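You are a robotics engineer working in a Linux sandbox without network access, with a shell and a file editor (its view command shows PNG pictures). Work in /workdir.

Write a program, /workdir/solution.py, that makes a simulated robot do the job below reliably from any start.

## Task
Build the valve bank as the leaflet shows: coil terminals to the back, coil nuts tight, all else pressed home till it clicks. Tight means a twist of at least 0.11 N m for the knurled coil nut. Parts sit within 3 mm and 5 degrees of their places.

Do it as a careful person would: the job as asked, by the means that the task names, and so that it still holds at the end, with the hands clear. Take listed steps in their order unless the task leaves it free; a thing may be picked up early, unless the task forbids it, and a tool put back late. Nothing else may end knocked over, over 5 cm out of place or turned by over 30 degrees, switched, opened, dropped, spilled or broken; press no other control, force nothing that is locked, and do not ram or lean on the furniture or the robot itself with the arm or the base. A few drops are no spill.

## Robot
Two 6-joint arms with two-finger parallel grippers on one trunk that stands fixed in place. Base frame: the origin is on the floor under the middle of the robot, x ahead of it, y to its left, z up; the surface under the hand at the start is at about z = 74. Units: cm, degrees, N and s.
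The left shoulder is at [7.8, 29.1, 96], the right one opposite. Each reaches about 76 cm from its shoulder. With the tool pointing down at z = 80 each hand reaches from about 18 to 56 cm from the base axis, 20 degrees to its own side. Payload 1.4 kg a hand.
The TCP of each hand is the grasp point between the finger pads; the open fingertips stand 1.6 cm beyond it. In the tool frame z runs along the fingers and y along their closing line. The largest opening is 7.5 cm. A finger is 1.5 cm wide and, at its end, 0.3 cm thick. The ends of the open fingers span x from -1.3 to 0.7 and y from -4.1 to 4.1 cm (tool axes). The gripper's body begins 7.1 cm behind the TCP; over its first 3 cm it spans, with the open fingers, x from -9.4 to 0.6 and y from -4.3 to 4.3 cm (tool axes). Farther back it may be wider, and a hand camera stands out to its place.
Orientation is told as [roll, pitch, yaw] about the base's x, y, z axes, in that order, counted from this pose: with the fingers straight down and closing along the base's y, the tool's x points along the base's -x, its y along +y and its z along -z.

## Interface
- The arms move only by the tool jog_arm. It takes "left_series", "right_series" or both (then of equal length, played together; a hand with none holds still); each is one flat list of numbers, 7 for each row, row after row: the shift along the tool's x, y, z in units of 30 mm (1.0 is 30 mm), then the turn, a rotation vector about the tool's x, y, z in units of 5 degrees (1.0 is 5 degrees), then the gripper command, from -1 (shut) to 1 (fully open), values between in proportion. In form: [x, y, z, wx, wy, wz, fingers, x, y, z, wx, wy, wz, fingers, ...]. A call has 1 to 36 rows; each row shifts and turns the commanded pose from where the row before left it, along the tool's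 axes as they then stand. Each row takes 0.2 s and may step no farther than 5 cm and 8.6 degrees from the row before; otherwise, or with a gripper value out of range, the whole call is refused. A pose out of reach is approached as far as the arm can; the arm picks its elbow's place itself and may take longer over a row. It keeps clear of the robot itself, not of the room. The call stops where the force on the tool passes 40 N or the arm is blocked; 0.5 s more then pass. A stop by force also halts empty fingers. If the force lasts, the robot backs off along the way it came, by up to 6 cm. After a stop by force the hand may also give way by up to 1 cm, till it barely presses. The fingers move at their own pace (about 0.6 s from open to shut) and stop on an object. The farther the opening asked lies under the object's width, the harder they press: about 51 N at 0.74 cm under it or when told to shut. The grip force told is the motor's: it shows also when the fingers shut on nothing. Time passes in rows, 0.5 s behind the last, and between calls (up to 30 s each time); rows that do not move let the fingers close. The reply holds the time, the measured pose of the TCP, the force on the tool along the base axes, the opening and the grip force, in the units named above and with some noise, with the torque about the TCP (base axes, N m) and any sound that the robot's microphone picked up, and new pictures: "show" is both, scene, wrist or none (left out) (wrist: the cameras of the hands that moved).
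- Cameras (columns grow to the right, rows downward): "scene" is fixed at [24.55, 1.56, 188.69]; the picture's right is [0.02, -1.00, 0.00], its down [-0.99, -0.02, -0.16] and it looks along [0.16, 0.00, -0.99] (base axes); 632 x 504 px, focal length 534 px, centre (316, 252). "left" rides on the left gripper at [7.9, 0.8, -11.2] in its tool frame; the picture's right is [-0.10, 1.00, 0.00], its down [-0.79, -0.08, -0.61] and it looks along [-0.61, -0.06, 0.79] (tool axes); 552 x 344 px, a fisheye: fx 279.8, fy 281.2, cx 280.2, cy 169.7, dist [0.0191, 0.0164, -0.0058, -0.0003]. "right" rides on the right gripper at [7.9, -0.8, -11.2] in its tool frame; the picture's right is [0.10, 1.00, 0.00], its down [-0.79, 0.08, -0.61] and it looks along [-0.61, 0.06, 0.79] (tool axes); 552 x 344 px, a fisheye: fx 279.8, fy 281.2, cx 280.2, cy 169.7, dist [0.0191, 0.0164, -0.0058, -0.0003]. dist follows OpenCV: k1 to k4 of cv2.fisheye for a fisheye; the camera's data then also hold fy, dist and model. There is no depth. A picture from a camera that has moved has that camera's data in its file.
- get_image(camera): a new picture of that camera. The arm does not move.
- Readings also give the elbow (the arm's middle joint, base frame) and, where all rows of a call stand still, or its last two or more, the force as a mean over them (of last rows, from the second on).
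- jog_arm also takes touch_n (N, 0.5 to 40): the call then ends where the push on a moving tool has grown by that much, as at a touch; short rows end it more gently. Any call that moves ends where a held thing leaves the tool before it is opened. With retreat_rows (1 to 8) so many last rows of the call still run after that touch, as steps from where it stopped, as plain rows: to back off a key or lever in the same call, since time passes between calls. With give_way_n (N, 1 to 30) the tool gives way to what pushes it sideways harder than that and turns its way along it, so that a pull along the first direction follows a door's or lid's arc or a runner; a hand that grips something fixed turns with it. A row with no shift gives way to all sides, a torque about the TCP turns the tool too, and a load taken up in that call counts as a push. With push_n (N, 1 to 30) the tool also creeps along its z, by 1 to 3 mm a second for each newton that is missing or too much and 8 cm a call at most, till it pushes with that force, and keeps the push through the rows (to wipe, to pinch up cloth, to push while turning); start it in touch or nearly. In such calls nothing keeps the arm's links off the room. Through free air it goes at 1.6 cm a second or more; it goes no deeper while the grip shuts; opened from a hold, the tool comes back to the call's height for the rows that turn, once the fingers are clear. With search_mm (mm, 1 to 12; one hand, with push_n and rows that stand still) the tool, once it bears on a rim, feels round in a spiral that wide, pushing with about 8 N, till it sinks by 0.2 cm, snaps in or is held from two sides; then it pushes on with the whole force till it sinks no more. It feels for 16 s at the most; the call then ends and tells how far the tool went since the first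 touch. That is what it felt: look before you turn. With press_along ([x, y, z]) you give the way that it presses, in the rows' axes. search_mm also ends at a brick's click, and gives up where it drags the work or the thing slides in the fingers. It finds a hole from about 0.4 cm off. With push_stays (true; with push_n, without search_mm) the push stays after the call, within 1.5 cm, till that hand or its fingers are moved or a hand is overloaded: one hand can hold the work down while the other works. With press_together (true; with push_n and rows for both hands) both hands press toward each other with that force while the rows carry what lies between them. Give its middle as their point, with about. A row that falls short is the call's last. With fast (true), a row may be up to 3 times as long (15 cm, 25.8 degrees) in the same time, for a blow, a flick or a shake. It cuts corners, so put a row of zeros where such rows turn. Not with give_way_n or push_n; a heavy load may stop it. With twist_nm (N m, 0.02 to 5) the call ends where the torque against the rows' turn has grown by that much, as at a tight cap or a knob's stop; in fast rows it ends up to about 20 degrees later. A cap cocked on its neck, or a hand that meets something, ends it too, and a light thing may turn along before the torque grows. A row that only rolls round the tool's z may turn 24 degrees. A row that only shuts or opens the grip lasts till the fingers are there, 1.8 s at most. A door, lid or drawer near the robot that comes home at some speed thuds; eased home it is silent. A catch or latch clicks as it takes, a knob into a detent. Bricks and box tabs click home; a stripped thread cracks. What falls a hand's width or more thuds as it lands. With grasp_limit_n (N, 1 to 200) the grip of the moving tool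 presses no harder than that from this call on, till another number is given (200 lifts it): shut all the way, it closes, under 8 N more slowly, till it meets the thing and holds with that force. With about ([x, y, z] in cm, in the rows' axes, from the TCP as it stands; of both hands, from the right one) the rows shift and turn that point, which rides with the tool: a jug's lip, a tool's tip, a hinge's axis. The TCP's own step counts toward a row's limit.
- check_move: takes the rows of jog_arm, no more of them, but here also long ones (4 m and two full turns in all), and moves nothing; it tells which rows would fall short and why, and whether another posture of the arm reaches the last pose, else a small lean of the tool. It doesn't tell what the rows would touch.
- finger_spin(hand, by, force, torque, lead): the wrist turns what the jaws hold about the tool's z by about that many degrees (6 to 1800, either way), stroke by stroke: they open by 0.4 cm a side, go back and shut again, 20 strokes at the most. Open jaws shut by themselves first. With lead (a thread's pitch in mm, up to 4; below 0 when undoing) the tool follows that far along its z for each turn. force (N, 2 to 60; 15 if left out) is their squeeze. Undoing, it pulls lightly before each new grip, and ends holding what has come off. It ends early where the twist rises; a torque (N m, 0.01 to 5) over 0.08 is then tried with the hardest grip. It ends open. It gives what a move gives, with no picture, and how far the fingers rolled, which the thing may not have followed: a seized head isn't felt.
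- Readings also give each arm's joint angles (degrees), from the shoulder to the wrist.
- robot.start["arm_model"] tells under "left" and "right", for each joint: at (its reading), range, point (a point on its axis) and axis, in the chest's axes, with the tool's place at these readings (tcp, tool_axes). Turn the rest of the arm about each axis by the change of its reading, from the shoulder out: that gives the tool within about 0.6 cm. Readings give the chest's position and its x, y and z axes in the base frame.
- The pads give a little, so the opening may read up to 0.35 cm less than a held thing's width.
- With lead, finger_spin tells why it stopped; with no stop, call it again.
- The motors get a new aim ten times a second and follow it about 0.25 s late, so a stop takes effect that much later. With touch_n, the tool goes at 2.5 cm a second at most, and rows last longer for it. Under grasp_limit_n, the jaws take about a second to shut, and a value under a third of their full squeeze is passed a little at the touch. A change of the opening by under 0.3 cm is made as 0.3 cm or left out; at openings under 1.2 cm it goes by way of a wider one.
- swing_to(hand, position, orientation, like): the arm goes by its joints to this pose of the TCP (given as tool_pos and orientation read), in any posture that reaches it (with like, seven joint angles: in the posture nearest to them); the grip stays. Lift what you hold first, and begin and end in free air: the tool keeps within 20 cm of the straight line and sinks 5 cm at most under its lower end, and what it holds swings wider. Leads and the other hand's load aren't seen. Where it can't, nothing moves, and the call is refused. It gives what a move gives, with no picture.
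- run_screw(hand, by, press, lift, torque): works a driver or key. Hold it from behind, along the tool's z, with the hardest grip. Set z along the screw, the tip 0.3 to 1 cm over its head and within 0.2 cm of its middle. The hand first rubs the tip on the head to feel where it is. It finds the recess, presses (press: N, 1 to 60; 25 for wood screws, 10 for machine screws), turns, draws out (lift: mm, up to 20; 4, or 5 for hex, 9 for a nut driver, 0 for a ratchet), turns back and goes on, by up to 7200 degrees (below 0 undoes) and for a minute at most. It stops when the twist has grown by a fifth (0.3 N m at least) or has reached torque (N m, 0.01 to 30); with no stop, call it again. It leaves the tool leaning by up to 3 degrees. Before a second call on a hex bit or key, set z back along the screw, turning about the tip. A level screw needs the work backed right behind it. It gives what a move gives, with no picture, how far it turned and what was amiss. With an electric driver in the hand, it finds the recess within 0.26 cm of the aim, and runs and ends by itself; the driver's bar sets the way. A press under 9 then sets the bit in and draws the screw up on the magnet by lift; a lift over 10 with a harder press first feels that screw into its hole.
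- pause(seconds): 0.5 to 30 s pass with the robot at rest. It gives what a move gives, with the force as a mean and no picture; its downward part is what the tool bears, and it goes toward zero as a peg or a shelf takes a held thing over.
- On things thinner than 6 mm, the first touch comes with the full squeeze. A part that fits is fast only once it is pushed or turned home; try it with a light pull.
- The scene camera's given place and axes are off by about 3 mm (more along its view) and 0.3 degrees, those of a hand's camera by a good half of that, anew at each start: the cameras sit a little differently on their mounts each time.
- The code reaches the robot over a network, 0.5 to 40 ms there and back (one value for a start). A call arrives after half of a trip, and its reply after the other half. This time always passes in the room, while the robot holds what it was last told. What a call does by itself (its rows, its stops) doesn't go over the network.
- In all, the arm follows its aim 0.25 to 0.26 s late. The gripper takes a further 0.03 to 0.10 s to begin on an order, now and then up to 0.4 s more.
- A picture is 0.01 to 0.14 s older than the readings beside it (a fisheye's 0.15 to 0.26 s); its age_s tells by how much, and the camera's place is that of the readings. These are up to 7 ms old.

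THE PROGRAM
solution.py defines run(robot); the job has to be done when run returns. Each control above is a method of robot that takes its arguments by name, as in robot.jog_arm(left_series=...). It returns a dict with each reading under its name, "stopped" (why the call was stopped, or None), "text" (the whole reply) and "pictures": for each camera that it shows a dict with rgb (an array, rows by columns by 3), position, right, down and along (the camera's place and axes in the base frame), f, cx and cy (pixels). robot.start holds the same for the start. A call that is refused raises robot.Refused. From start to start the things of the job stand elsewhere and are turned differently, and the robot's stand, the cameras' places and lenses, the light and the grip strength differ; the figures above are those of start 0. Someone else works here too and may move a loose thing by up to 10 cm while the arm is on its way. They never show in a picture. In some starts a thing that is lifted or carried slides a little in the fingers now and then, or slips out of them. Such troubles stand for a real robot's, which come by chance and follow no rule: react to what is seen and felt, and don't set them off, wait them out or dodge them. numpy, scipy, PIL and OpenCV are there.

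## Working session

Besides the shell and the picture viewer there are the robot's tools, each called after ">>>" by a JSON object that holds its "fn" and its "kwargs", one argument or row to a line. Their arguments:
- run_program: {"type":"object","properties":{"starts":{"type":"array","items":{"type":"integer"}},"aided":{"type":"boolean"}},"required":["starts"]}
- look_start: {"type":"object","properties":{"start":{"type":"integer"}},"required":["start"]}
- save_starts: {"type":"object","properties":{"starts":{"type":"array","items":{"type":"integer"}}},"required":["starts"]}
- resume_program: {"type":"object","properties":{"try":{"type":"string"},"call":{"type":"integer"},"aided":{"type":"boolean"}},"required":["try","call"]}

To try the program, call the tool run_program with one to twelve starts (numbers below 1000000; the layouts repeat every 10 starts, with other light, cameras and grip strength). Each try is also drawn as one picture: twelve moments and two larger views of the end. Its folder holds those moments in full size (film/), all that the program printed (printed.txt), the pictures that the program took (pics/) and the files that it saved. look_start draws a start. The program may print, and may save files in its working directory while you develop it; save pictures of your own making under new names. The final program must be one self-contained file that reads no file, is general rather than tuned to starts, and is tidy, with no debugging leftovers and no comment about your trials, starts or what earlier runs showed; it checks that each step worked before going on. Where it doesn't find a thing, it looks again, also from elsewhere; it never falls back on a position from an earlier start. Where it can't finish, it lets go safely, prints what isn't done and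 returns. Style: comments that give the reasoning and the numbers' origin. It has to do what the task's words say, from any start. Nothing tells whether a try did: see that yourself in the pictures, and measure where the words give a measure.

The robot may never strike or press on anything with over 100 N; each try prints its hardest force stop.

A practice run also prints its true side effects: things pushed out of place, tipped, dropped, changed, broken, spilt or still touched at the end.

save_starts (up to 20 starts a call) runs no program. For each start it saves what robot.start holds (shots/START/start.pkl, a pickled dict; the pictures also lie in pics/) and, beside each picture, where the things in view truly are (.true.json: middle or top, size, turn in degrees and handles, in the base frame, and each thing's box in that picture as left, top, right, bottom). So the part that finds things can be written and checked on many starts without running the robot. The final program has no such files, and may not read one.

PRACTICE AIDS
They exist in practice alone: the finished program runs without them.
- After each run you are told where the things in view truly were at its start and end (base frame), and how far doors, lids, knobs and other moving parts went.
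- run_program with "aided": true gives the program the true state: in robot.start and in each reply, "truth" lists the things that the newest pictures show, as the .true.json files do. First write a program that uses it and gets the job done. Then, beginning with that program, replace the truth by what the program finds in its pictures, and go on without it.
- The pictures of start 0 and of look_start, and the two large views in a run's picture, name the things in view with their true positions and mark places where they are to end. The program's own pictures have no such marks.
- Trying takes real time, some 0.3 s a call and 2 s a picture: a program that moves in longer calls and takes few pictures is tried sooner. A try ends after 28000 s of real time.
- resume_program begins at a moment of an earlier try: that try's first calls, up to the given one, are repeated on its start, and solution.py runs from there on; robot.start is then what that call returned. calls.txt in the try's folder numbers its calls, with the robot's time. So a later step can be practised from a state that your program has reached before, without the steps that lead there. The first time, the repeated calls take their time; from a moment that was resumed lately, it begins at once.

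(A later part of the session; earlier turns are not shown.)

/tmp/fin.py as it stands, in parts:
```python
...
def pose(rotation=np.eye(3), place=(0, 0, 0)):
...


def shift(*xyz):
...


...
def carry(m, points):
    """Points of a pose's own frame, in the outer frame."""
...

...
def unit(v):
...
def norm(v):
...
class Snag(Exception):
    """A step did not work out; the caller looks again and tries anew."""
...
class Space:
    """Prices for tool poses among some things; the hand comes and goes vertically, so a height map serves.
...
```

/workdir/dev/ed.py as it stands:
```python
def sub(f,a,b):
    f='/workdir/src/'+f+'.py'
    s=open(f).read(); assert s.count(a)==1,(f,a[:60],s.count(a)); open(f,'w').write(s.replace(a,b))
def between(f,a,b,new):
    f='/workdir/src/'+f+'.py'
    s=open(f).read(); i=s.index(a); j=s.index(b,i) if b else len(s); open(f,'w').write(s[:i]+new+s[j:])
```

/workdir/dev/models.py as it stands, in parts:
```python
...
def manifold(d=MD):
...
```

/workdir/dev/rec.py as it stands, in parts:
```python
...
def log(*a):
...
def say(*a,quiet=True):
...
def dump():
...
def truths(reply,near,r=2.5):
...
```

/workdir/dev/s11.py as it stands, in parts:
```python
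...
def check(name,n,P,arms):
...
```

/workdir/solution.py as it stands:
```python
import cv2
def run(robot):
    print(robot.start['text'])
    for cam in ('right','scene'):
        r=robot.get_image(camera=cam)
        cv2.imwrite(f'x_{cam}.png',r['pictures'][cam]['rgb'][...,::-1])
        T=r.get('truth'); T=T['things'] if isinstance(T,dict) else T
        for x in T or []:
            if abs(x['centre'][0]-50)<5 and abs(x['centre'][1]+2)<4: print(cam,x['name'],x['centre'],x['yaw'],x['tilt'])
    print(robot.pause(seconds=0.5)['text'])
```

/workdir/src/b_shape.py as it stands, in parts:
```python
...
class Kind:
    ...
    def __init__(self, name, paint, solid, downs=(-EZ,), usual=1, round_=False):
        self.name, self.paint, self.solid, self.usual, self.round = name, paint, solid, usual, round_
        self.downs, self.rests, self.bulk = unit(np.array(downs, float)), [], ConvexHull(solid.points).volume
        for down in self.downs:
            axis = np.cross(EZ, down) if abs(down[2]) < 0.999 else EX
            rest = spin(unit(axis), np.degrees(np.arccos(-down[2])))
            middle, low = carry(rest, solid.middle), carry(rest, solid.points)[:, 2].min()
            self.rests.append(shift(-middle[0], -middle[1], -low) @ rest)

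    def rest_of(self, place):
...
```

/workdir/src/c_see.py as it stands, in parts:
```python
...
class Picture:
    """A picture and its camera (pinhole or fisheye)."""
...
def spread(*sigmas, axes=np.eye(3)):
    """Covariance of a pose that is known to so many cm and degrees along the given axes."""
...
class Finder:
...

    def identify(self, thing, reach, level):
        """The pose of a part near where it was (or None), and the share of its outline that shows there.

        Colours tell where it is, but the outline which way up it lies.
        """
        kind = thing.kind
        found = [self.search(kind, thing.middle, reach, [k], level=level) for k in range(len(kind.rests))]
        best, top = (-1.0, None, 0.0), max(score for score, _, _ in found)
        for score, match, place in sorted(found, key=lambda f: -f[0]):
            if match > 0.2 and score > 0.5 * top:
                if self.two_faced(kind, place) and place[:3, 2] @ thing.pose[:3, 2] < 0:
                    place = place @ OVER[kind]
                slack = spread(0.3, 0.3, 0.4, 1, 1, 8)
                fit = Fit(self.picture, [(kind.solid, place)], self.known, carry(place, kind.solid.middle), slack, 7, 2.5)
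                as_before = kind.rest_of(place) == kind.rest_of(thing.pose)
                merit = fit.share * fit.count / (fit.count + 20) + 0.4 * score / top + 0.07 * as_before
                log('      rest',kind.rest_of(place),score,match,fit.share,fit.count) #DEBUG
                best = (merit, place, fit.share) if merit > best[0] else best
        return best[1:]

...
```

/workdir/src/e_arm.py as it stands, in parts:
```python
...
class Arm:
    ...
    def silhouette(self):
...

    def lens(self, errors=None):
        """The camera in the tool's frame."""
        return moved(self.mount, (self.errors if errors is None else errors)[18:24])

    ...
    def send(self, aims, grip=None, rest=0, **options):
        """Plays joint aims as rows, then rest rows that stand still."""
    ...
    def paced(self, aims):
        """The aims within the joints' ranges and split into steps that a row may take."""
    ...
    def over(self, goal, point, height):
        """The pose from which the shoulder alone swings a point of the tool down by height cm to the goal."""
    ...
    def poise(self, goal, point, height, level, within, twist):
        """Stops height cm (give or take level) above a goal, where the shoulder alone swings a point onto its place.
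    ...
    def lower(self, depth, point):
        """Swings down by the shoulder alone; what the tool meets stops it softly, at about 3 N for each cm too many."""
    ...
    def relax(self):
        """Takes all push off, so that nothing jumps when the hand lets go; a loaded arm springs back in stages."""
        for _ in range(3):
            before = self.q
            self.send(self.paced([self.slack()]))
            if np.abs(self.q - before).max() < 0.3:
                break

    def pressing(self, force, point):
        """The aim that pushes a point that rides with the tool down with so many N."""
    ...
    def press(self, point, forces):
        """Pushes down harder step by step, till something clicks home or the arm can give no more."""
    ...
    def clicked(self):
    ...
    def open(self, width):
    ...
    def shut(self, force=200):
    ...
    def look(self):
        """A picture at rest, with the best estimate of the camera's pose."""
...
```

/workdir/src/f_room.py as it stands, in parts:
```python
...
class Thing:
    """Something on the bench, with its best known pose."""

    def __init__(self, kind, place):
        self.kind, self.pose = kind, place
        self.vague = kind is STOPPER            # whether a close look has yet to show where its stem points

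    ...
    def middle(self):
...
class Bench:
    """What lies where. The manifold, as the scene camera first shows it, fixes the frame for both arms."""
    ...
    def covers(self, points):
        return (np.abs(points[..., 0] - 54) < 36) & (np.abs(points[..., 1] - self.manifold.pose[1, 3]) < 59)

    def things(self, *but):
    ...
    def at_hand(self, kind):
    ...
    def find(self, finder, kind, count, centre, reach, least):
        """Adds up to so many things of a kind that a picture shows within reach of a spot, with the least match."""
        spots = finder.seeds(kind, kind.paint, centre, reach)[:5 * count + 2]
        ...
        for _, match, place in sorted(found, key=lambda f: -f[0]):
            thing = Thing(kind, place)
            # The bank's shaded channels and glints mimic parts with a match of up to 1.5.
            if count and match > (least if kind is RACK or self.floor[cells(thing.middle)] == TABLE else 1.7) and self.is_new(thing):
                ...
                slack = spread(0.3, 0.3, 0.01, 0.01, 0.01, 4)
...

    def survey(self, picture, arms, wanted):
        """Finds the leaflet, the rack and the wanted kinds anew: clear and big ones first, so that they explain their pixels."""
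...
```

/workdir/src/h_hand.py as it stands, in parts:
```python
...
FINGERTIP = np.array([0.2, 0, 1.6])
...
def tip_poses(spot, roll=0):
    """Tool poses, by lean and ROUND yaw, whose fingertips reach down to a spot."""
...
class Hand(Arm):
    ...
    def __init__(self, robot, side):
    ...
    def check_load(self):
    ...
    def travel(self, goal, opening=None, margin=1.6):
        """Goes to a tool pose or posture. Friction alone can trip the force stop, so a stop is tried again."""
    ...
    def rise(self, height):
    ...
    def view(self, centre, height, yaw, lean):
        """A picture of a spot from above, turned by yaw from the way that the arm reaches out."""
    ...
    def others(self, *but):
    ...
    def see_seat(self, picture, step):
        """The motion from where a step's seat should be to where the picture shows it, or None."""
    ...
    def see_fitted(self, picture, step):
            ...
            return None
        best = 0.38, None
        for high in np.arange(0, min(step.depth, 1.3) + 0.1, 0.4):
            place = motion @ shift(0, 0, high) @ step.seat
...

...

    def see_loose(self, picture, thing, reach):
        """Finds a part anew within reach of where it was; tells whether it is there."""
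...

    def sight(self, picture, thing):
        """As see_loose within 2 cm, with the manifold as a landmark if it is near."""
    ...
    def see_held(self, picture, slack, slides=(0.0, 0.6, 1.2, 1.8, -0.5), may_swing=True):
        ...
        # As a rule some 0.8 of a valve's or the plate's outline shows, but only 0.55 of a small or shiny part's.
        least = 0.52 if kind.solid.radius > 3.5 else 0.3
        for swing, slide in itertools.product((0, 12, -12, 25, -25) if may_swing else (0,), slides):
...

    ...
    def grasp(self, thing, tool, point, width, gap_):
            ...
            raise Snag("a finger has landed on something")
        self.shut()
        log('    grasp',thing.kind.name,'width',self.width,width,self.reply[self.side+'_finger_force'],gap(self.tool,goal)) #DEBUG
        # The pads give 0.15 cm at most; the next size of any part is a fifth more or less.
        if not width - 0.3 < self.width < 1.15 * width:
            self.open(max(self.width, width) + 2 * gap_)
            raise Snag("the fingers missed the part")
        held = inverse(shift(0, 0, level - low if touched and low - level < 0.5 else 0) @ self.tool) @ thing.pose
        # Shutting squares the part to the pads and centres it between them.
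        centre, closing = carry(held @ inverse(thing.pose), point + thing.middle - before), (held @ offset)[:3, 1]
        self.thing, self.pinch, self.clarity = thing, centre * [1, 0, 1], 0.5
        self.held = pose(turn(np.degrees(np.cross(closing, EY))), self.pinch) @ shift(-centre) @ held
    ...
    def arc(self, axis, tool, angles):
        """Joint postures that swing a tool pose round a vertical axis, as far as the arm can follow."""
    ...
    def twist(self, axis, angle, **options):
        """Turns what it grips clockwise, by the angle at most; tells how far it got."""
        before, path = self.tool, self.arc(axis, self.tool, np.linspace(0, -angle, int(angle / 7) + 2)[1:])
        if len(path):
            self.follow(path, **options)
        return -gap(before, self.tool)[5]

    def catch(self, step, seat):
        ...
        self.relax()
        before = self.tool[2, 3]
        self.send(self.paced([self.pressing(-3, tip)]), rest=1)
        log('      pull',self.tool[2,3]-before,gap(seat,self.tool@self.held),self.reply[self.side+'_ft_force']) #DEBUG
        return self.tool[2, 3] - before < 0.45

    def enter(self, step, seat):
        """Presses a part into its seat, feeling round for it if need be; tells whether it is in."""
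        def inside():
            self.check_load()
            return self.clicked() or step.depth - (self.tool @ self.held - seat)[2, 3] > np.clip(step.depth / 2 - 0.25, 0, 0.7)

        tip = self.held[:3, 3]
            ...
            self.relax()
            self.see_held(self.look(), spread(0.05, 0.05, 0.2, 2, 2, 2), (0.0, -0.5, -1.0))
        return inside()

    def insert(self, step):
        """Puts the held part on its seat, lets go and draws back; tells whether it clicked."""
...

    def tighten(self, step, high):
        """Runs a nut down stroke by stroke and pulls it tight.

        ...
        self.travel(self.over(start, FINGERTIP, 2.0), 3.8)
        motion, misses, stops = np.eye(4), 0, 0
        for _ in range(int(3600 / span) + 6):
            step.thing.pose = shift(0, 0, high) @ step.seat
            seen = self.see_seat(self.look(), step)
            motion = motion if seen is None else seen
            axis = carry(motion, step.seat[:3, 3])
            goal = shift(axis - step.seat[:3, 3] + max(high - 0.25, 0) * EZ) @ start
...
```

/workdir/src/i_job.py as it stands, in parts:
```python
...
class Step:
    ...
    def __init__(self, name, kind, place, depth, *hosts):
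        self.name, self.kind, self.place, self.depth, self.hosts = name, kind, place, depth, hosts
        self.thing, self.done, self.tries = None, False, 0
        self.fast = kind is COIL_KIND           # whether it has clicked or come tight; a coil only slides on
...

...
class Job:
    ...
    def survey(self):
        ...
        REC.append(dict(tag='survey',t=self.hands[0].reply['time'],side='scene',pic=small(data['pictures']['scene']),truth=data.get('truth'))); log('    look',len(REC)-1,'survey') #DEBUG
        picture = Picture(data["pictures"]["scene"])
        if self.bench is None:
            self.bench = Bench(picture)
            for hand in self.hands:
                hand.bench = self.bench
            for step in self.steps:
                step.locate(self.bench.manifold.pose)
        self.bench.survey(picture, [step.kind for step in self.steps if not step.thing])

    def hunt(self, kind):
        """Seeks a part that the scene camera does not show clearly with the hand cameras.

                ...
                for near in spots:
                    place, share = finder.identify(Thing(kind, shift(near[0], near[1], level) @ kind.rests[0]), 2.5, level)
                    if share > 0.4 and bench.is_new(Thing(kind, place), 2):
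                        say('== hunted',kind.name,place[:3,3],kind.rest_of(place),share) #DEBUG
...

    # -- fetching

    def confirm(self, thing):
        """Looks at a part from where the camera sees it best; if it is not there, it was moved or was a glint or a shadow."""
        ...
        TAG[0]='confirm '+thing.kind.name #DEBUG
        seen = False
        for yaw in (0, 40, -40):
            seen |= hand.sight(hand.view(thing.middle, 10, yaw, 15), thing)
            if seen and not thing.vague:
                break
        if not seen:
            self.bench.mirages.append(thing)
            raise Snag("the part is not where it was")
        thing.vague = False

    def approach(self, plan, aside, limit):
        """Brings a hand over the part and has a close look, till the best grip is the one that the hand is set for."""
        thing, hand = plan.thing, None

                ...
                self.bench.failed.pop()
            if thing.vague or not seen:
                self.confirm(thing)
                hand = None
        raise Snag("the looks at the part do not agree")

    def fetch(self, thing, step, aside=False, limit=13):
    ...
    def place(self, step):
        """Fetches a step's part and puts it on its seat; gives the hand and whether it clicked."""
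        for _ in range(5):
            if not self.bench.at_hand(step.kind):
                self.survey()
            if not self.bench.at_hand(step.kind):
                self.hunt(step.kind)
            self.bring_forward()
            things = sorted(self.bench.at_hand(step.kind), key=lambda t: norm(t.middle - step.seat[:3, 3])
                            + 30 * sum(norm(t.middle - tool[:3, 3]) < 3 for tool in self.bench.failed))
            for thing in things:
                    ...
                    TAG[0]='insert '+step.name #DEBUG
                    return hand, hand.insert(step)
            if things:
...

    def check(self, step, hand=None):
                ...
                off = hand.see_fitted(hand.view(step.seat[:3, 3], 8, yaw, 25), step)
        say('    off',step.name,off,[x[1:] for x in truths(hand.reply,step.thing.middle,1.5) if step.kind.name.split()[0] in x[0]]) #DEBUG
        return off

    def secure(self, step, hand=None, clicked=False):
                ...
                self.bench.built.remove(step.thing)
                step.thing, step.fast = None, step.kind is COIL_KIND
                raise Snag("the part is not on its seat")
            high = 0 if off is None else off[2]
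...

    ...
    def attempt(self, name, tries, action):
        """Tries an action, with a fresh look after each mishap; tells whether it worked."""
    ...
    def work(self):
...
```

```bash
cd /workdir; PYTHONPATH=dev python3 - <<'E'
from ed import *
# --- kinds
sub('b_shape','''        self.downs, self.rests, self.bulk =''','''        self.bold = solid.radius > 3.5          # big and plain, so that its outline and colour show clearly
        self.downs, self.rests, self.bulk =''')
sub('h_hand','''least = 0.52 if kind.solid.radius > 3.5 else 0.3''','''least = 0.5 if kind.bold else 0.3''')
sub('c_see','''    def identify(self, thing, reach, level):''','''    def identify(self, thing, reach, level, least=0.2):''')
sub('c_see','''if match > 0.2 and score''','''if match > least and score''')
# --- room
sub('f_room','''    def __init__(self, kind, place):
        self.kind, self.pose = kind, place
''','''    def __init__(self, kind, place, faint=False):
        self.kind, self.pose, self.faint = kind, place, faint
''')
sub('f_room','''        return (np.abs(points[..., 0] - 54) < 36) &''','''        """Whether points lie over the bench, short of the 83 cm that no fingertip gets beyond."""
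        return (18 < points[..., 0]) & (points[..., 0] < 83) &''')
sub('f_room','''            thing = Thing(kind, place)
            # The bank's''','''            thing = Thing(kind, place, faint=match < 2)
            # The bank's''')
# --- arm
sub('e_arm','''    def lens(self, errors=None):''','''    def expect(self, picture, spot):
        """Allows for the bench's frame being as far off as the scene camera's 0.3 cm and 0.3 degrees make it at a spot."""
        way = picture.pose[:3, 3] - spot
        self.doubt[15:17, 15:17] = np.eye(2) * (np.hypot(0.3, np.radians(0.3) * norm(way)) / unit(way)[2]) ** 2

    def lens(self, errors=None):''')
# --- hand
sub('h_hand','''        best = 0.38, None
''','''        # An empty seat mimics up to 0.42 of a nut's outline, and 0.35 of another small part's.
        best = (0.55 if step.kind.bold else 0.45 if step.kind is NUT_KIND else 0.38) + 0.08 * (not step.thing), None
''')
sub('h_hand','''    def see_loose(self, picture, thing, reach):''','''    def see_twist(self, picture, coil, motion):
        """Degrees by which a coil stands turned on its tube; 0 if it does not show clearly."""
        place = motion @ coil.seat
        fit = Fit(picture, [(coil.kind.solid, place)], self.others(coil.thing), place[:3, 3], spread(0.08, 0.08, 0.05, 1, 1, 3), 4, 2)
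        return gap(coil.seat, fit.motion @ place)[5] * (fit.share > 0.5)

    def see_loose(self, picture, thing, reach):''')
sub('h_hand','''        before, path = self.tool, self.arc(axis, self.tool, np.linspace(0, -angle, int(angle / 7) + 2)[1:])
        if len(path):''','''        before, path = self.tool, self.arc(axis, self.tool, np.linspace(0, -angle, int(angle / 7) + 2)[1:])
        # While the hand holds something fixed, a nearly straight elbow swings to and fro by degrees.
        path = path[np.cumprod(path[:, 2] > min(33, self.q[2] - 3)).astype(bool)]
        if len(path):''')
sub('h_hand','''        before = self.tool[2, 3]
        self.send(self.paced([self.pressing(-3, tip)]), rest=1)
        log('      pull',self.tool[2,3]-before,''','''        # A nut that has just caught stands 0.4 cm proud or more, whatever the loaded arm reads.
        before = max(carry(self.tool, tip)[2], seat[2, 3] + 0.4)
        self.send(self.paced([self.pressing(-3, tip)]), rest=1)
        log('      pull',self.q[2],carry(self.tool, tip)[2]-before,''')
sub('h_hand','''        return self.tool[2, 3] - before < 0.45''','''        return carry(self.tool, tip)[2] - before < 0.45''')
sub('h_hand','''        def inside():
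            self.check_load()
            return self.clicked() or step.depth - (self.tool @ self.held - seat)[2, 3] > np.clip(step.depth / 2 - 0.25, 0, 0.7)
''','''        def inside(least=np.clip(step.depth / 2 - 0.25, 0, 0.7)):
            self.check_load()
            return self.clicked() or step.depth - (self.tool @ self.held - seat)[2, 3] > least
''')
sub('h_hand','''(0.0, -0.5, -1.0))
        return inside()''','''(0.0, -0.5, -1.0))
        # A valve that rides on its pins would fall over once it is let go.
        return inside(0.45) if step.depth == PIN else inside()''')
sub('h_hand','''        self.shut()
        self.poise(goal, edge, 0.7, 0.5, 0.1, 10)
        self.lower(self.tool[2, 3] - goal[2, 3] + 1.5, edge)
        self.press(edge, (5, 10, 15) if step.kind is COIL_KIND else (5, 10, 15, 20, 24, 28))
''','''        self.shut()
        if self.width < 0.3:
            self.poise(goal, edge, 0.7, 0.5, 0.1, 10)
            self.lower(self.tool[2, 3] - goal[2, 3] + 1.5, edge)
        # Fingers that have caught something, or have landed far too high, would only knock the part over.
        if self.width < 0.3 and self.tool[2, 3] - goal[2, 3] < 1.0:
            self.press(edge, (5, 10, 15) if step.kind is COIL_KIND else (5, 10, 15, 20, 24, 28))
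        else:
            self.open(2.5)
''')
sub('h_hand','''    def tighten(self, step, high):''','''    def square(self, nut):
        """Turns the coil under a nut straight, by gripping its flanks."""
        coil = nut.hosts[1]
        tools = coil.seat @ tip_poses(1.1 * EZ)[:, [0, len(ROUND) // 2]]
        prices = self.prices(Space(self.bench.things(coil.thing, nut.thing), coil.seat[2, 3]), tools, 2.14, 0.7)
        if prices.min() < 12:
            tool = tools[np.unravel_index(prices.argmin(), prices.shape)]
            self.travel(self.over(tool, FINGERTIP, 3.5), 3.7)
            for height in (2.0, 0.0):
                motion = self.see_seat(self.look(), nut)
                goal = shift(0 if motion is None else carry(motion, coil.seat[:3, 3]) - coil.seat[:3, 3] + 0 * EZ) @ tool
                self.poise(goal, FINGERTIP, height, 0.35, 0.12, 0.7)
            self.shut(25)
            log('    squared',prices.min(),gap(goal,self.tool),self.width) #DEBUG
            self.relax()
            self.open(3.7)
            self.rise(3.5)

    def tighten(self, step, high):''')
sub('h_hand','''                goal = shift(0 if motion is None else carry(motion, coil.seat[:3, 3]) - coil.seat[:3, 3] + 0 * EZ) @ tool
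''','''                goal = tool if motion is None else shift(carry(motion, coil.seat[:3, 3]) - coil.seat[:3, 3]) @ tool
''')
sub('h_hand','''        motion, misses, stops = np.eye(4), 0, 0
        for _ in range(int(3600 / span) + 6):
            step.thing.pose = shift(0, 0, high) @ step.seat
            seen = self.see_seat(self.look(), step)
            motion = motion if seen is None else seen
''','''        motion, misses, stops, squared = np.eye(4), 0, 0, 0
        for _ in range(int(3600 / span) + 9):
            step.thing.pose, picture = shift(0, 0, high) @ step.seat, self.look()
            seen = self.see_seat(picture, step)
            motion = motion if seen is None else seen
            # The coil creeps round meanwhile, and the last pull turns it up to 2 degrees more, clockwise.
            if high < 0.2: log('    twist',self.see_twist(picture, step.hosts[1], motion),[x[2] for x in truths(self.reply,step.hosts[1].thing.middle,1.5) if 'plug-on' in x[0]]) #DEBUG
            if high < 0.2 and squared < 3 and abs(self.see_twist(picture, step.hosts[1], motion) - 0.7) > 2.4 + squared:
                self.square(step)
                self.travel(self.over(start, FINGERTIP, 2.0), 3.8)
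                stops, squared = 0, squared + 1
                continue
''')
# --- job
sub('i_job','''        picture = Picture(data["pictures"]["scene"])
        if self.bench is None:
            self.bench = Bench(picture)
            for hand in self.hands:
                hand.bench = self.bench
''','''        picture, arms = Picture(data["pictures"]["scene"]), [limb for hand in self.hands for limb in hand.silhouette()]
        if self.bench is None:
            self.bench = Bench(picture, arms)
            for hand in self.hands:
                hand.bench = self.bench
                hand.expect(picture, self.bench.manifold.middle)
''')
sub('i_job','''self.bench.survey(picture, [step''','''self.bench.survey(picture, arms, [step''')
sub('i_job','''place, share = finder.identify(Thing(kind, shift(near[0], near[1], level) @ kind.rests[0]), 2.5, level)
''','''guess = Thing(kind, shift(near[0], near[1], level) @ kind.rests[0])
                    place, share = finder.identify(guess, 2.5, level, 0.9 if kind.bold else 0.2)
''')
sub('i_job','''    # -- fetching
''','''    def take_stock(self, kind):
        """Makes sure of all parts of a kind before any is moved, since one that is overlooked would get in the way."""
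        for thing in self.bench.at_hand(kind):
            if thing.faint and not self.confirm(thing):
                self.bench.loose.remove(thing)
        while len(self.bench.at_hand(kind)) < sum(step.kind is kind for step in self.steps):
            self.hunt(kind)

    # -- fetching
''')
between('i_job','''        seen = False
        for yaw in (0, 40, -40):''','''    def approach(''','''        seen = False
        for yaw in (0, 40, -40):
            with contextlib.suppress(Snag):
                seen |= hand.sight(hand.view(thing.middle, 10, yaw, 15), thing)
            if seen and not thing.vague:
                break
        thing.vague = thing.faint = False
        self.bench.mirages += [thing] * (not seen)
        say('   confirm',thing.kind.name,thing.middle,seen) #DEBUG
        return seen

''')
sub('i_job','''            if thing.vague or not seen:
                self.confirm(thing)
                hand = None
''','''            if thing.vague or not seen:
                hand = None
                if not self.confirm(thing):
                    raise Snag("the part is not where it was")
''')
sub('i_job','''        self.confirm(thing)
        price, hand, tool''','''        if not self.confirm(thing):
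            raise Snag("the part is not where it was")
        price, hand, tool''')
sub('i_job','''        """Fetches a step's part and puts it on its seat; gives the hand and whether it clicked."""
''','''        """Fetches a step's part and puts it on its seat; gives the hand and whether it clicked."""
        # One that was lost on its way in may have dropped onto its seat, or have stuck in it.
        if step.offered and self.check(step) is not None:
            step.thing = Thing(step.kind, step.seat)
            self.bench.loose = [thing for thing in self.bench.loose if norm(thing.middle - step.thing.middle) > 2]
            self.bench.built.append(step.thing)
            say('== adopted',step.name) #DEBUG
            return None, False
''')
sub('i_job','''                    return hand, hand.insert(step)''','''                    step.offered = True
                    return hand, hand.insert(step)''')
sub('i_job','''        self.thing, self.done, self.tries = None, False, 0''','''        self.thing, self.offered, self.done, self.tries = None, False, False, 0''')
sub('i_job','''truths(hand.reply,step.thing.middle,1.5)''','''truths(hand.reply,carry(step.seat,step.kind.solid.middle),1.5)''')
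sub('i_job','''                step.thing, step.fast = None, step.kind is COIL_KIND
''','''                step.thing, step.offered, step.fast = None, off is None, step.kind is COIL_KIND
                for other in self.steps:
                    other.done &= step not in other.hosts
''')
sub('i_job','''        for _ in range(3):
            self.work()''','''        for kind in GRIPS:
            self.attempt(kind.name, 1, lambda: self.take_stock(kind))
        say('===== stock',[(t.kind.name,t.middle[:2].round(1).tolist(),t.kind.rest_of(t.pose)) for t in self.bench.loose],self.bench.manifold.middle,[h.errors[15:18] for h in self.hands]); pickle.dump([(t.kind.name,t.pose) for t in self.bench.things()],open('map.pkl','wb')) #DEBUG
        for _ in range(3):
            self.work()''')
E
sed -n '/def tap(self/,/def stroke_pose/p' src/h_hand.py; cat > dev/e40.py <<'E'

def SKIP(step): return True
E
dev/mk.sh dev/e40.py; python3 dev/undef.py 2>&1 | tail -3
```

```text
    def tap(self, step):
        """Pushes a part that stands proud home; tells whether it clicked."""
        (_, tool, edge), self.heard = self.tap_pose(step), ""
        say('    tap',self.side,_,'lean',np.degrees(np.arcsin(-tool[2,0])),'yaw',np.degrees(np.arctan2(-tool[0,1],tool[1,1]))) #DEBUG
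        self.travel(self.over(tool, edge, 3.5), 2.5)
        motion = self.see_seat(self.look(), step)
        goal = shift(0, 0, min(step.depth, 1.0)) @ (tool if motion is None else motion @ tool)
        self.shut()
        if self.width < 0.3:
            self.poise(goal, edge, 0.7, 0.5, 0.1, 10)
            self.lower(self.tool[2, 3] - goal[2, 3] + 1.5, edge)
        # Fingers that have caught something, or have landed far too high, would only knock the part over.
        if self.width < 0.3 and self.tool[2, 3] - goal[2, 3] < 1.0:
            self.press(edge, (5, 10, 15) if step.kind is COIL_KIND else (5, 10, 15, 20, 24, 28))
        else:
            self.open(2.5)
        self.relax()
        self.rise(3.0)
        self.open(4.5)
        self.bench.failed += [tool] * (not self.clicked())
        return self.clicked()

    def stroke_pose(self, step):
    src=open(sys.argv[1]).read(); t=ast.parse(src)
             ~~~~~~~~^^^
IndexError: list index out of range
```

```bash
cd /workdir; ls; wc -l src/*.py; cat dev/mk.sh; cat dev/e40.py; cat dev/final.sh
```

```text
__pycache__
dev
pics
runs
shots
solution.py
src
start0
v
    75 src/a_head.py
   191 src/b_shape.py
   292 src/c_see.py
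   394 src/e_arm.py
   142 src/f_room.py
   251 src/g_plan.py
   588 src/h_hand.py
   408 src/i_job.py
  2341 total
#!/bin/bash
cd /workdir; cat src/*.py dev/rec.py "$@" > solution.py; python3 -m py_compile solution.py

def SKIP(step): return True
#!/bin/bash
# final.sh [out]: the program without its debugging lines
cd /workdir; cat src/*.py | grep -v '#DEBUG$' > ${1:-solution.py}; python3 -m py_compile ${1:-solution.py}; python3 dev/undef.py ${1:-solution.py}
```

```bash
cd /workdir; cat src/i_job.py
```

```text
# ---------------------------------------------------------------- the job

class Step:
    """One part of the leaflet: its place on the manifold, how deep it goes in (cm), and the steps that it sits on."""

    def __init__(self, name, kind, place, depth, *hosts):
        self.name, self.kind, self.place, self.depth, self.hosts = name, kind, place, depth, hosts
        self.thing, self.offered, self.done, self.tries = None, False, False, 0
        self.fast = kind is COIL_KIND           # whether it has clicked or come tight; a coil only slides on
        # A nut is let go on the tip of its tube, after a first twist of 4 times 15 degrees at least.
        self.run, self.lift = (4, 0.0) if kind is NUT_KIND else (0, depth)
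        self.seat = self.start = self.support = None

    def locate(self, manifold):
        self.seat = manifold @ self.place
        self.start = shift(0, 0, self.depth - self.lift) @ self.seat
        self.support = self.seat[2, 3] + self.depth * (self.kind in (STOPPER, SILENCER, NIPPLE, GAUGE))


def leaflet_steps():
    """The parts in the leaflet's order."""
    *valves, plate = [Step(kind.name, kind, shift(0.08, y, DECK), PIN) for kind, y in zip(VALVES + [PLATE], STATIONS)]
    coils = [Step("coil on the " + v.name, COIL_KIND, v.place @ shift(TUBE, 0, BODY), TIP - BODY, v) for v in valves]
    nuts = [Step("nut on the " + v.name, NUT_KIND, c.place @ shift(0, 0, COIL), TIP - BODY - COIL, v, c)
            for v, c in zip(valves, coils)]

    def plug(name, kind, port, *hosts):
        stem = kind.solid.pegs[0, 4]
        return Step(name, kind, port @ shift(0, 0, -stem), stem, *hosts)

    stoppers = [plug("stopper in the " + v.name, STOPPER, v.place @ shift(FRONT_PORT, 0, BODY), v) for v in valves[2:]]
    # In each pair of end ports the back one comes first, since the hand comes in from the front.
    names, kinds = ("back silencer", "front silencer", "gauge", "nipple"), (SILENCER, SILENCER, GAUGE, NIPPLE)
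    ends = [plug(name, kind, shift(*port, DECK)) for name, kind, port in zip(names, kinds, END_PORTS)]
    return valves + [plate] + coils + nuts + stoppers + ends


class Job:
    """Works through the leaflet. One hand works at a time, while the other waits at the side."""

    def __init__(self, robot):
        self.robot, self.steps, self.bench = robot, leaflet_steps(), None
        self.hands = [Hand(robot, side) for side in ("left", "right")]
        self.cleared = []           # spots from which a part was to be moved early
        self.unsure = False         # whether a mishap calls for a new look at everything
        for hand in self.hands:
            hand.reset_aim()

    def use(self, hand):
        self.hands[hand is self.hands[0]].park()
        if not hand.calibrated:
            hand.calibrate()
        return hand

    def handiest(self, price_for):
        """The hand with the lowest price, or the one that is already out if it is nearly as good."""
        prices = [price_for(hand)[0] + 3 * (abs(hand.q[0]) > PARK[0] - 6) for hand in self.hands]
        if min(prices) == np.inf:
            raise Snag("neither hand can get there")
        return self.use(self.hands[np.argmin(prices)])

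    # -- finding

    def survey(self):
        for hand in self.hands:
            hand.park()
        data = self.robot.get_image(camera="scene")
        REC.append(dict(tag='survey',t=self.hands[0].reply['time'],side='scene',pic=small(data['pictures']['scene']),truth=data.get('truth'))); log('    look',len(REC)-1,'survey') #DEBUG
        picture, arms = Picture(data["pictures"]["scene"]), [limb for hand in self.hands for limb in hand.silhouette()]
        if self.bench is None:
            self.bench = Bench(picture, arms)
            for hand in self.hands:
                hand.bench = self.bench
                hand.expect(picture, self.bench.manifold.middle)
            for step in self.steps:
                step.locate(self.bench.manifold.pose)
        self.bench.survey(picture, arms, [step.kind for step in self.steps if not step.thing])

    def hunt(self, kind):
        """Seeks a part that the scene camera does not show clearly with the hand cameras.

        First come the likely spots on the open bench, then all of the bench, then the spots on and by other things.
        """
        bench, (x, y, _) = self.bench, self.bench.manifold.middle
        likely, doubtful = [[(spot, 2.5, 0) for spot in spots] for spots in bench.suspects(kind)]
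        # The strip right behind the bank shows only from the side.
        behind = [(np.array([x + 8, y + 9 * side, TABLE]), 10, -75 * side) for side in (1, -1)]
        grid = [(np.array([ahead, across, TABLE]), 12, 0) for ahead in (48, 62, 35) for across in (8, -8, 28, -28, 46, -46)]
        for spot, reach, yaw in likely + behind + grid + doubtful:
            hand = self.use(min(self.hands, key=lambda h: norm(h.base - spot)))
            TAG[0]='hunt '+kind.name #DEBUG
            with contextlib.suppress(Snag):
                picture = hand.view(spot, 9 + reach / 2, yaw, 10)
                finder, level = Finder(picture, hand.others(), bench.covers), bench.floor[cells(spot)] if reach < 3 else TABLE
                spots = [spot] if reach < 3 else [s for p in (kind.paint, "steel") for s in finder.seeds(kind, p, spot, reach)[:2]]
                for near in spots:
                    guess = Thing(kind, shift(near[0], near[1], level) @ kind.rests[0])
                    place, share = finder.identify(guess, 2.5, level, 0.9 if kind.bold else 0.2)
                    if share > 0.4 and bench.is_new(Thing(kind, place), 2):
                        say('== hunted',kind.name,place[:3,3],kind.rest_of(place),share) #DEBUG
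                        return bench.loose.append(Thing(kind, place))
        bench.mirages = [thing for thing in bench.mirages if thing.kind is not kind]
        raise Snag("it is nowhere to be seen")

    def take_stock(self, kind):
        """Makes sure of all parts of a kind before any is moved, since one that is overlooked would get in the way."""
        for thing in self.bench.at_hand(kind):
            if thing.faint and not self.confirm(thing):
                self.bench.loose.remove(thing)
        while len(self.bench.at_hand(kind)) < sum(step.kind is kind for step in self.steps):
            self.hunt(kind)

    # -- fetching

    def confirm(self, thing):
        """Looks at a part from where the camera sees it best; if it is not there, it was moved or was a glint or a shadow."""
        hand = self.use(min(self.hands, key=lambda h: norm(h.base - thing.middle)))
        TAG[0]='confirm '+thing.kind.name #DEBUG
        seen = False
        for yaw in (0, 40, -40):
            with contextlib.suppress(Snag):
                seen |= hand.sight(hand.view(thing.middle, 10, yaw, 15), thing)
            if seen and not thing.vague:
                break
        thing.vague = thing.faint = False
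        self.bench.mirages += [thing] * (not seen)
        say('   confirm',thing.kind.name,thing.middle,seen) #DEBUG
        return seen

    def approach(self, plan, aside, limit):
        """Brings a hand over the part and has a close look, till the best grip is the one that the hand is set for."""
        thing, hand = plan.thing, None

        def favour(picks):
            price = self.bench.shunned(picks.tool)
            if hand is None:
                return price
            change = 1.5 * (picks.arm != self.hands.index(hand)) + np.minimum(norm(turn_of(inverse(hand.tool) @ picks.tool)) / 20, 2)
            # Each look shifts the prices a little, so changing the grip yet again gets dearer.
            return price + change * max(5 * (looks - 1), 1)

        for looks in range(6):
            choice = plan.choose(favour, aside, limit)
            if choice is None:
                return None
            picks, best, _ = choice
            tool = picks.tool[best]
            say('   pick',thing.kind.name,'LR'[picks.arm[best]],thing.middle,'lean',np.degrees(np.arcsin(-tool[2,0])),'yaw',np.degrees(np.arctan2(-tool[0,1],tool[1,1])),'w',plan.grips.widths[picks.grip[best]],'$',picks.price[best],plan.total,choice[2],picks.skewed[best],quiet=True) #DEBUG
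            if hand is self.hands[picks.arm[best]] and norm(turn_of(inverse(hand.tool) @ tool)) < 20:
                return choice
            hand = self.use(self.hands[picks.arm[best]])
            self.bench.failed.append(tool)
            hand.hover(tool, 4.5, 7.5)
            TAG[0]='pick '+thing.kind.name #DEBUG
            seen = hand.sight(hand.look(), thing)
            if seen:
                self.bench.failed.pop()
            if thing.vague or not seen:
                hand = None
                if not self.confirm(thing):
                    raise Snag("the part is not where it was")
        raise Snag("the looks at the part do not agree")

    def fetch(self, thing, step, aside=False, limit=13):
        """Picks a part up, setting it down and gripping it anew until a hand holds it as its seat needs.

        With aside it is only taken to a free spot. Gives the hand, or None if all grips cost more than the limit.
        """
        plan = Plan(self.bench, self.hands, thing, step)
        for _ in range(6):
            choice = self.approach(plan, aside, limit)
            if choice is None:
                return None
            picks, best, home = choice
            hand, grip = self.hands[picks.arm[best]], picks.grip[best]
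            self.bench.failed.append(picks.tool[best])
            point, width = carry(picks.places[picks.place[best]], plan.grips.points[grip]), plan.grips.widths[grip]
            holds = hand.grasp(thing, picks.tool[best], point, width, picks.widest(hand, best, width))
            self.bench.failed.pop()
            if not holds:
                continue
            if home:
                return hand
            TAG[0]='put' #DEBUG
            stop = plan.stops.best(picks.arm[best], grip, plan.onward)
            hand.set_down(plan.stops.places[plan.stops.place[stop]], plan.stops.tool[stop], plan.stops.gap[stop])
            if aside:
                return hand
        raise Snag("no grip suits the seat")

    def step_for(self, kind):
        return next(step for step in self.steps if step.kind is kind and not step.thing)

    def awkward(self, thing):
        """Whether a part has fallen on the bank, or lies behind it where it will be hard to get at once that has grown."""
        x, y, z = carry(inverse(self.bench.manifold.pose), thing.middle)
        if sum(norm(thing.middle - spot) < 1.5 for spot in self.cleared) > 2 or not -5 < x < 25:
            return False
        if x < 5:
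            return z > DECK
        last = max(k for k, step in enumerate(self.steps) if step.kind is thing.kind)
        others, bank = self.bench.things(thing), [Thing(step.kind, step.seat) for step in self.steps[:last] if not step.thing]
        later = pick_price(self.hands, others + bank, thing)
        log('   later',thing.kind.name,thing.middle,later) #DEBUG
        return later > 7 and later >= pick_price(self.hands, others, thing) + 1.5

    def bring_forward(self):
        """Moves such parts to a free spot first."""
        while len(self.cleared) < 30 and (thing := next(filter(self.awkward, self.bench.loose), None)):
            say('== early',thing.kind.name,thing.middle) #DEBUG
            self.cleared.append(thing.middle)
            if not self.fetch(thing, self.step_for(thing.kind), aside=True):
                self.make_way(thing)

    def best_drag(self, thing, others):
        """The cheapest way to drag a part to where a hand can take it: the price of both, the hand, its pose, the way and the force."""
        points, best = carry(thing.pose, thing.kind.solid.points), (40.0, None, None, None, None)
        level, heights, ways = points[:, 2].min(), height_map(others), []
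        for length, ahead in itertools.product((6, 10, 16), spin(EZ, ROUND)[:, :3, 0]):
            # The fingers start 1 cm off and the soft arm trails its command, so the part gets some 2 cm less far.
            way, end = length * ahead, (length - 2) * ahead
            swath = heights[cells(points + np.linspace(0.05, 1.0, 16)[:, None, None] * way)] > level + 0.1
            # A part on the bank may brush what stands there, but it has to end on the bare bench, far from the edge.
            if (swath.mean() <= 0.1 * (level > TABLE + 1) and heights[cells(points + end)].max() < TABLE + 0.1
                    and self.bench.covers(thing.middle + way + 12 * ahead)):
                there = Thing(thing.kind, shift(end + (TABLE - level) * EZ) @ thing.pose)
                # Where it still cannot be taken, getting it nearer to a shoulder is progress too.
                nearer = max(min(norm((there.middle - hand.base)[:2]) for hand in self.hands) - 40, 16)
                ways.append((min(pick_price(self.hands, others, there), nearer) + 0.3 * length, way))
        space = Space(others, level)
        for (price, way), hand in itertools.product(sorted(ways, key=lambda w: w[0]), self.hands):
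            if price + 1 < best[0] and norm((thing.middle - hand.base)[:2]) < 76:
                more, tool, force = hand.drag_pose(space, thing, way)
                best = (price + more, hand, tool, way, force) if price + more < best[0] else best
        return best

    def make_way(self, thing):
        """For a part that is hard to take: moves a neighbour that is in the way, drags it clear, or else makes do."""
        if not self.confirm(thing):
            raise Snag("the part is not where it was")
        price, hand, tool, way, force = self.best_drag(thing, self.bench.things(thing))
        bold = pick_price(self.hands, self.bench.things(thing), thing, True)
        say('== hard',thing.kind.name,thing.middle,price,bold,way) #DEBUG
        for other in sorted(self.bench.loose, key=lambda t: norm(t.middle - thing.middle))[1:4]:
            without = self.bench.things(thing, other)
            eased = min(pick_price(self.hands, without, thing, True), self.best_drag(thing, without)[0])
            if eased + 4 <= min(price, bold) and norm(other.middle - thing.middle) < 15:
                say('== blocker',other.kind.name,other.middle,eased) #DEBUG
                if self.fetch(other, self.step_for(other.kind), aside=True):
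                    return
        if hand and price < bold + 8:
            TAG[0]='drag'; say('== drag',thing.kind.name,thing.middle,way,'lean',np.degrees(np.arccos(-tool[2,2])),tool[:3,:3].ravel()) #DEBUG
            self.use(hand).drag(thing, tool, way, force)
            self.survey()
        elif not self.fetch(thing, self.step_for(thing.kind), aside=True, limit=99):
            raise Snag("no hand can take it")

    # -- building

    def place(self, step):
        """Fetches a step's part and puts it on its seat; gives the hand and whether it clicked."""
        # One that was lost on its way in may have dropped onto its seat, or have stuck in it.
        if step.offered and self.check(step) is not None:
            step.thing = Thing(step.kind, step.seat)
            self.bench.loose = [thing for thing in self.bench.loose if norm(thing.middle - step.thing.middle) > 2]
            self.bench.built.append(step.thing)
            say('== adopted',step.name) #DEBUG
            return None, False
        for _ in range(5):
            if not self.bench.at_hand(step.kind):
                self.survey()
            if not self.bench.at_hand(step.kind):
                self.hunt(step.kind)
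            self.bring_forward()
            things = sorted(self.bench.at_hand(step.kind), key=lambda t: norm(t.middle - step.seat[:3, 3])
                            + 30 * sum(norm(t.middle - tool[:3, 3]) < 3 for tool in self.bench.failed))
            for thing in things:
                hand = self.fetch(thing, step)
                if hand:
                    TAG[0]='insert '+step.name #DEBUG
                    step.offered = True
                    return hand, hand.insert(step)
            if things:
                self.make_way(things[0])
        raise Snag("no hand can take it")

    def check(self, step, hand=None):
        """Measures how far a part is off its seat, from where a hand is or else from other sides; None if it is gone."""
        TAG[0]='check '+step.name #DEBUG
        off = hand.see_fitted(hand.look(), step) if hand else None
        for yaw in (0, 35, -35):
            if off is None:
                hand = self.use(self.hands[int(step.seat[1, 3] < 0)])
                off = hand.see_fitted(hand.view(step.seat[:3, 3], 8, yaw, 25), step)
        say('    off',step.name,off,[x[1:] for x in truths(hand.reply,carry(step.seat,step.kind.solid.middle),1.5) if step.kind.name.split()[0] in x[0]]) #DEBUG
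        return off

    def secure(self, step, hand=None, clicked=False):
        """Sees to it that a part that is on its seat is home, or tight."""
        for pushes in range(9):
            off = self.check(step, hand)
            # One that still stands far proud after three pushes has missed its hole, and counts as loose again.
            if not clicked and (off is None or pushes > 2 and off[2] > 0.6 and not step.fast):
                self.bench.built.remove(step.thing)
                step.thing, step.offered, step.fast = None, off is None, step.kind is COIL_KIND
                for other in self.steps:
                    other.done &= step not in other.hosts
                raise Snag("the part is not on its seat")
            high = 0 if off is None else off[2]
            step.fast |= clicked
            if step.kind in (COIL_KIND, NUT_KIND):
                if step.fast and high < 0.3:
                    return
            # A part looks flush 1 mm before its click, so it is pushed on from other sides till that is heard.
            # One that has clicked earlier may well be home still; then two pushes change nothing.
            elif clicked or high < 0.6 and pushes >= (2 if step.fast else 8):
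                return
            if step.kind is NUT_KIND:
                hand, clicked = self.handiest(lambda h: h.stroke_pose(step)), True
                TAG[0]='screw' #DEBUG
                hand.tighten(step, high)
            else:
                hand = self.handiest(lambda h: h.tap_pose(step))
                TAG[0]='tap' #DEBUG
                clicked = hand.tap(step)
        raise Snag("the part does not go home")

    def inspect(self):
        """A valve that has clicked can still be left leaning by 4 degrees; one that leans by 2 is pressed down again."""
        for valve in self.steps:
            if valve.kind in VALVES and valve.done:
                hand = self.use(self.hands[int(valve.seat[1, 3] < 0)])
                TAG[0]='inspect' #DEBUG
                things = [step.thing for step in self.steps if step.thing and valve in (step, *step.hosts)]
                valve.done = hand.see_tilt(hand.view(valve.seat[:3, 3], 11, 0, 25), valve, things) < 2

    def recover(self):
        """Empties the hands and has a new look at the bench."""
        for hand in self.hands:
            try:
                hand.check_load()
                if hand.thing:
                    hand.put_away()
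            except Snag:
                if hand.thing:
                    hand.let_go(0.7)
        self.survey()

    def attempt(self, name, tries, action):
        """Tries an action, with a fresh look after each mishap; tells whether it worked."""
        for _ in range(tries):
            try:
                if self.unsure:
                    self.recover()
                self.unsure = True
                action()
                self.unsure = False
                return True
            except (Snag, self.robot.Refused, ValueError, IndexError) as snag:
                print(f"{name}: {snag}")
                log('SNAG',name,repr(snag),[f.name for f in __import__('traceback').extract_tb(snag.__traceback__)][-4:]) #DEBUG
        return False

    def next_step(self):
        """The first step that is left. One that has failed 8 times waits till the end, and gets 4 more tries then."""
        for hand in self.hands:
            # A pop tells that something near the hand has been levered out, so all that is pressed home again.
            for spot, step in itertools.product(hand.pops, self.steps):
                step.done &= step.kind in (COIL_KIND, NUT_KIND) or norm((step.seat[:3, 3] - spot)[:2]) > 6
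            hand.pops = []
        left = [step for step in self.steps if not step.done and step.tries < 12 and all(host.done for host in step.hosts)]
        return min(left, key=lambda step: step.tries // 8, default=None)

    def work(self):
        while step := self.next_step():
            if SKIP(step): step.tries=99; continue #DEBUG
            if not step.tries: say('=====',step.name,self.hands[0].reply['time'],self.hands[1].reply['time'],round(time.time()-T0)); dump() #DEBUG
            step.tries += 1
            step.done = self.attempt(step.name, 1, lambda: self.secure(step, *([] if step.thing else self.place(step))))

    def build(self):
        if not self.attempt("survey", 3, self.survey):
            return
        # Plans count on each arm's true reach, so both are calibrated first.
        for hand in self.hands[::-1]:
            self.attempt("calibration", 2, lambda: self.use(hand))
        for kind in GRIPS:
            self.attempt(kind.name, 1, lambda: self.take_stock(kind))
        say('===== stock',[(t.kind.name,t.middle[:2].round(1).tolist(),t.kind.rest_of(t.pose)) for t in self.bench.loose],self.bench.manifold.middle,[h.errors[15:18] for h in self.hands]); pickle.dump([(t.kind.name,t.pose) for t in self.bench.things()],open('map.pkl','wb')) #DEBUG
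        for _ in range(3):
            self.work()
            self.attempt("last look", 2, self.inspect)
            if not self.next_step():
                break


def run(robot):
    job = Job(robot)
    try:
        job.build()
    finally:
        dump() #DEBUG
        for hand in job.hands:
            job.attempt("clearing the hands", 2, hand.park)
    missing = [step.name + " (no click heard)" * step.done for step in job.steps if not (step.done and step.fast)]
    print("Not done: " + ", ".join(missing) if missing else "The valve bank is built.")
```

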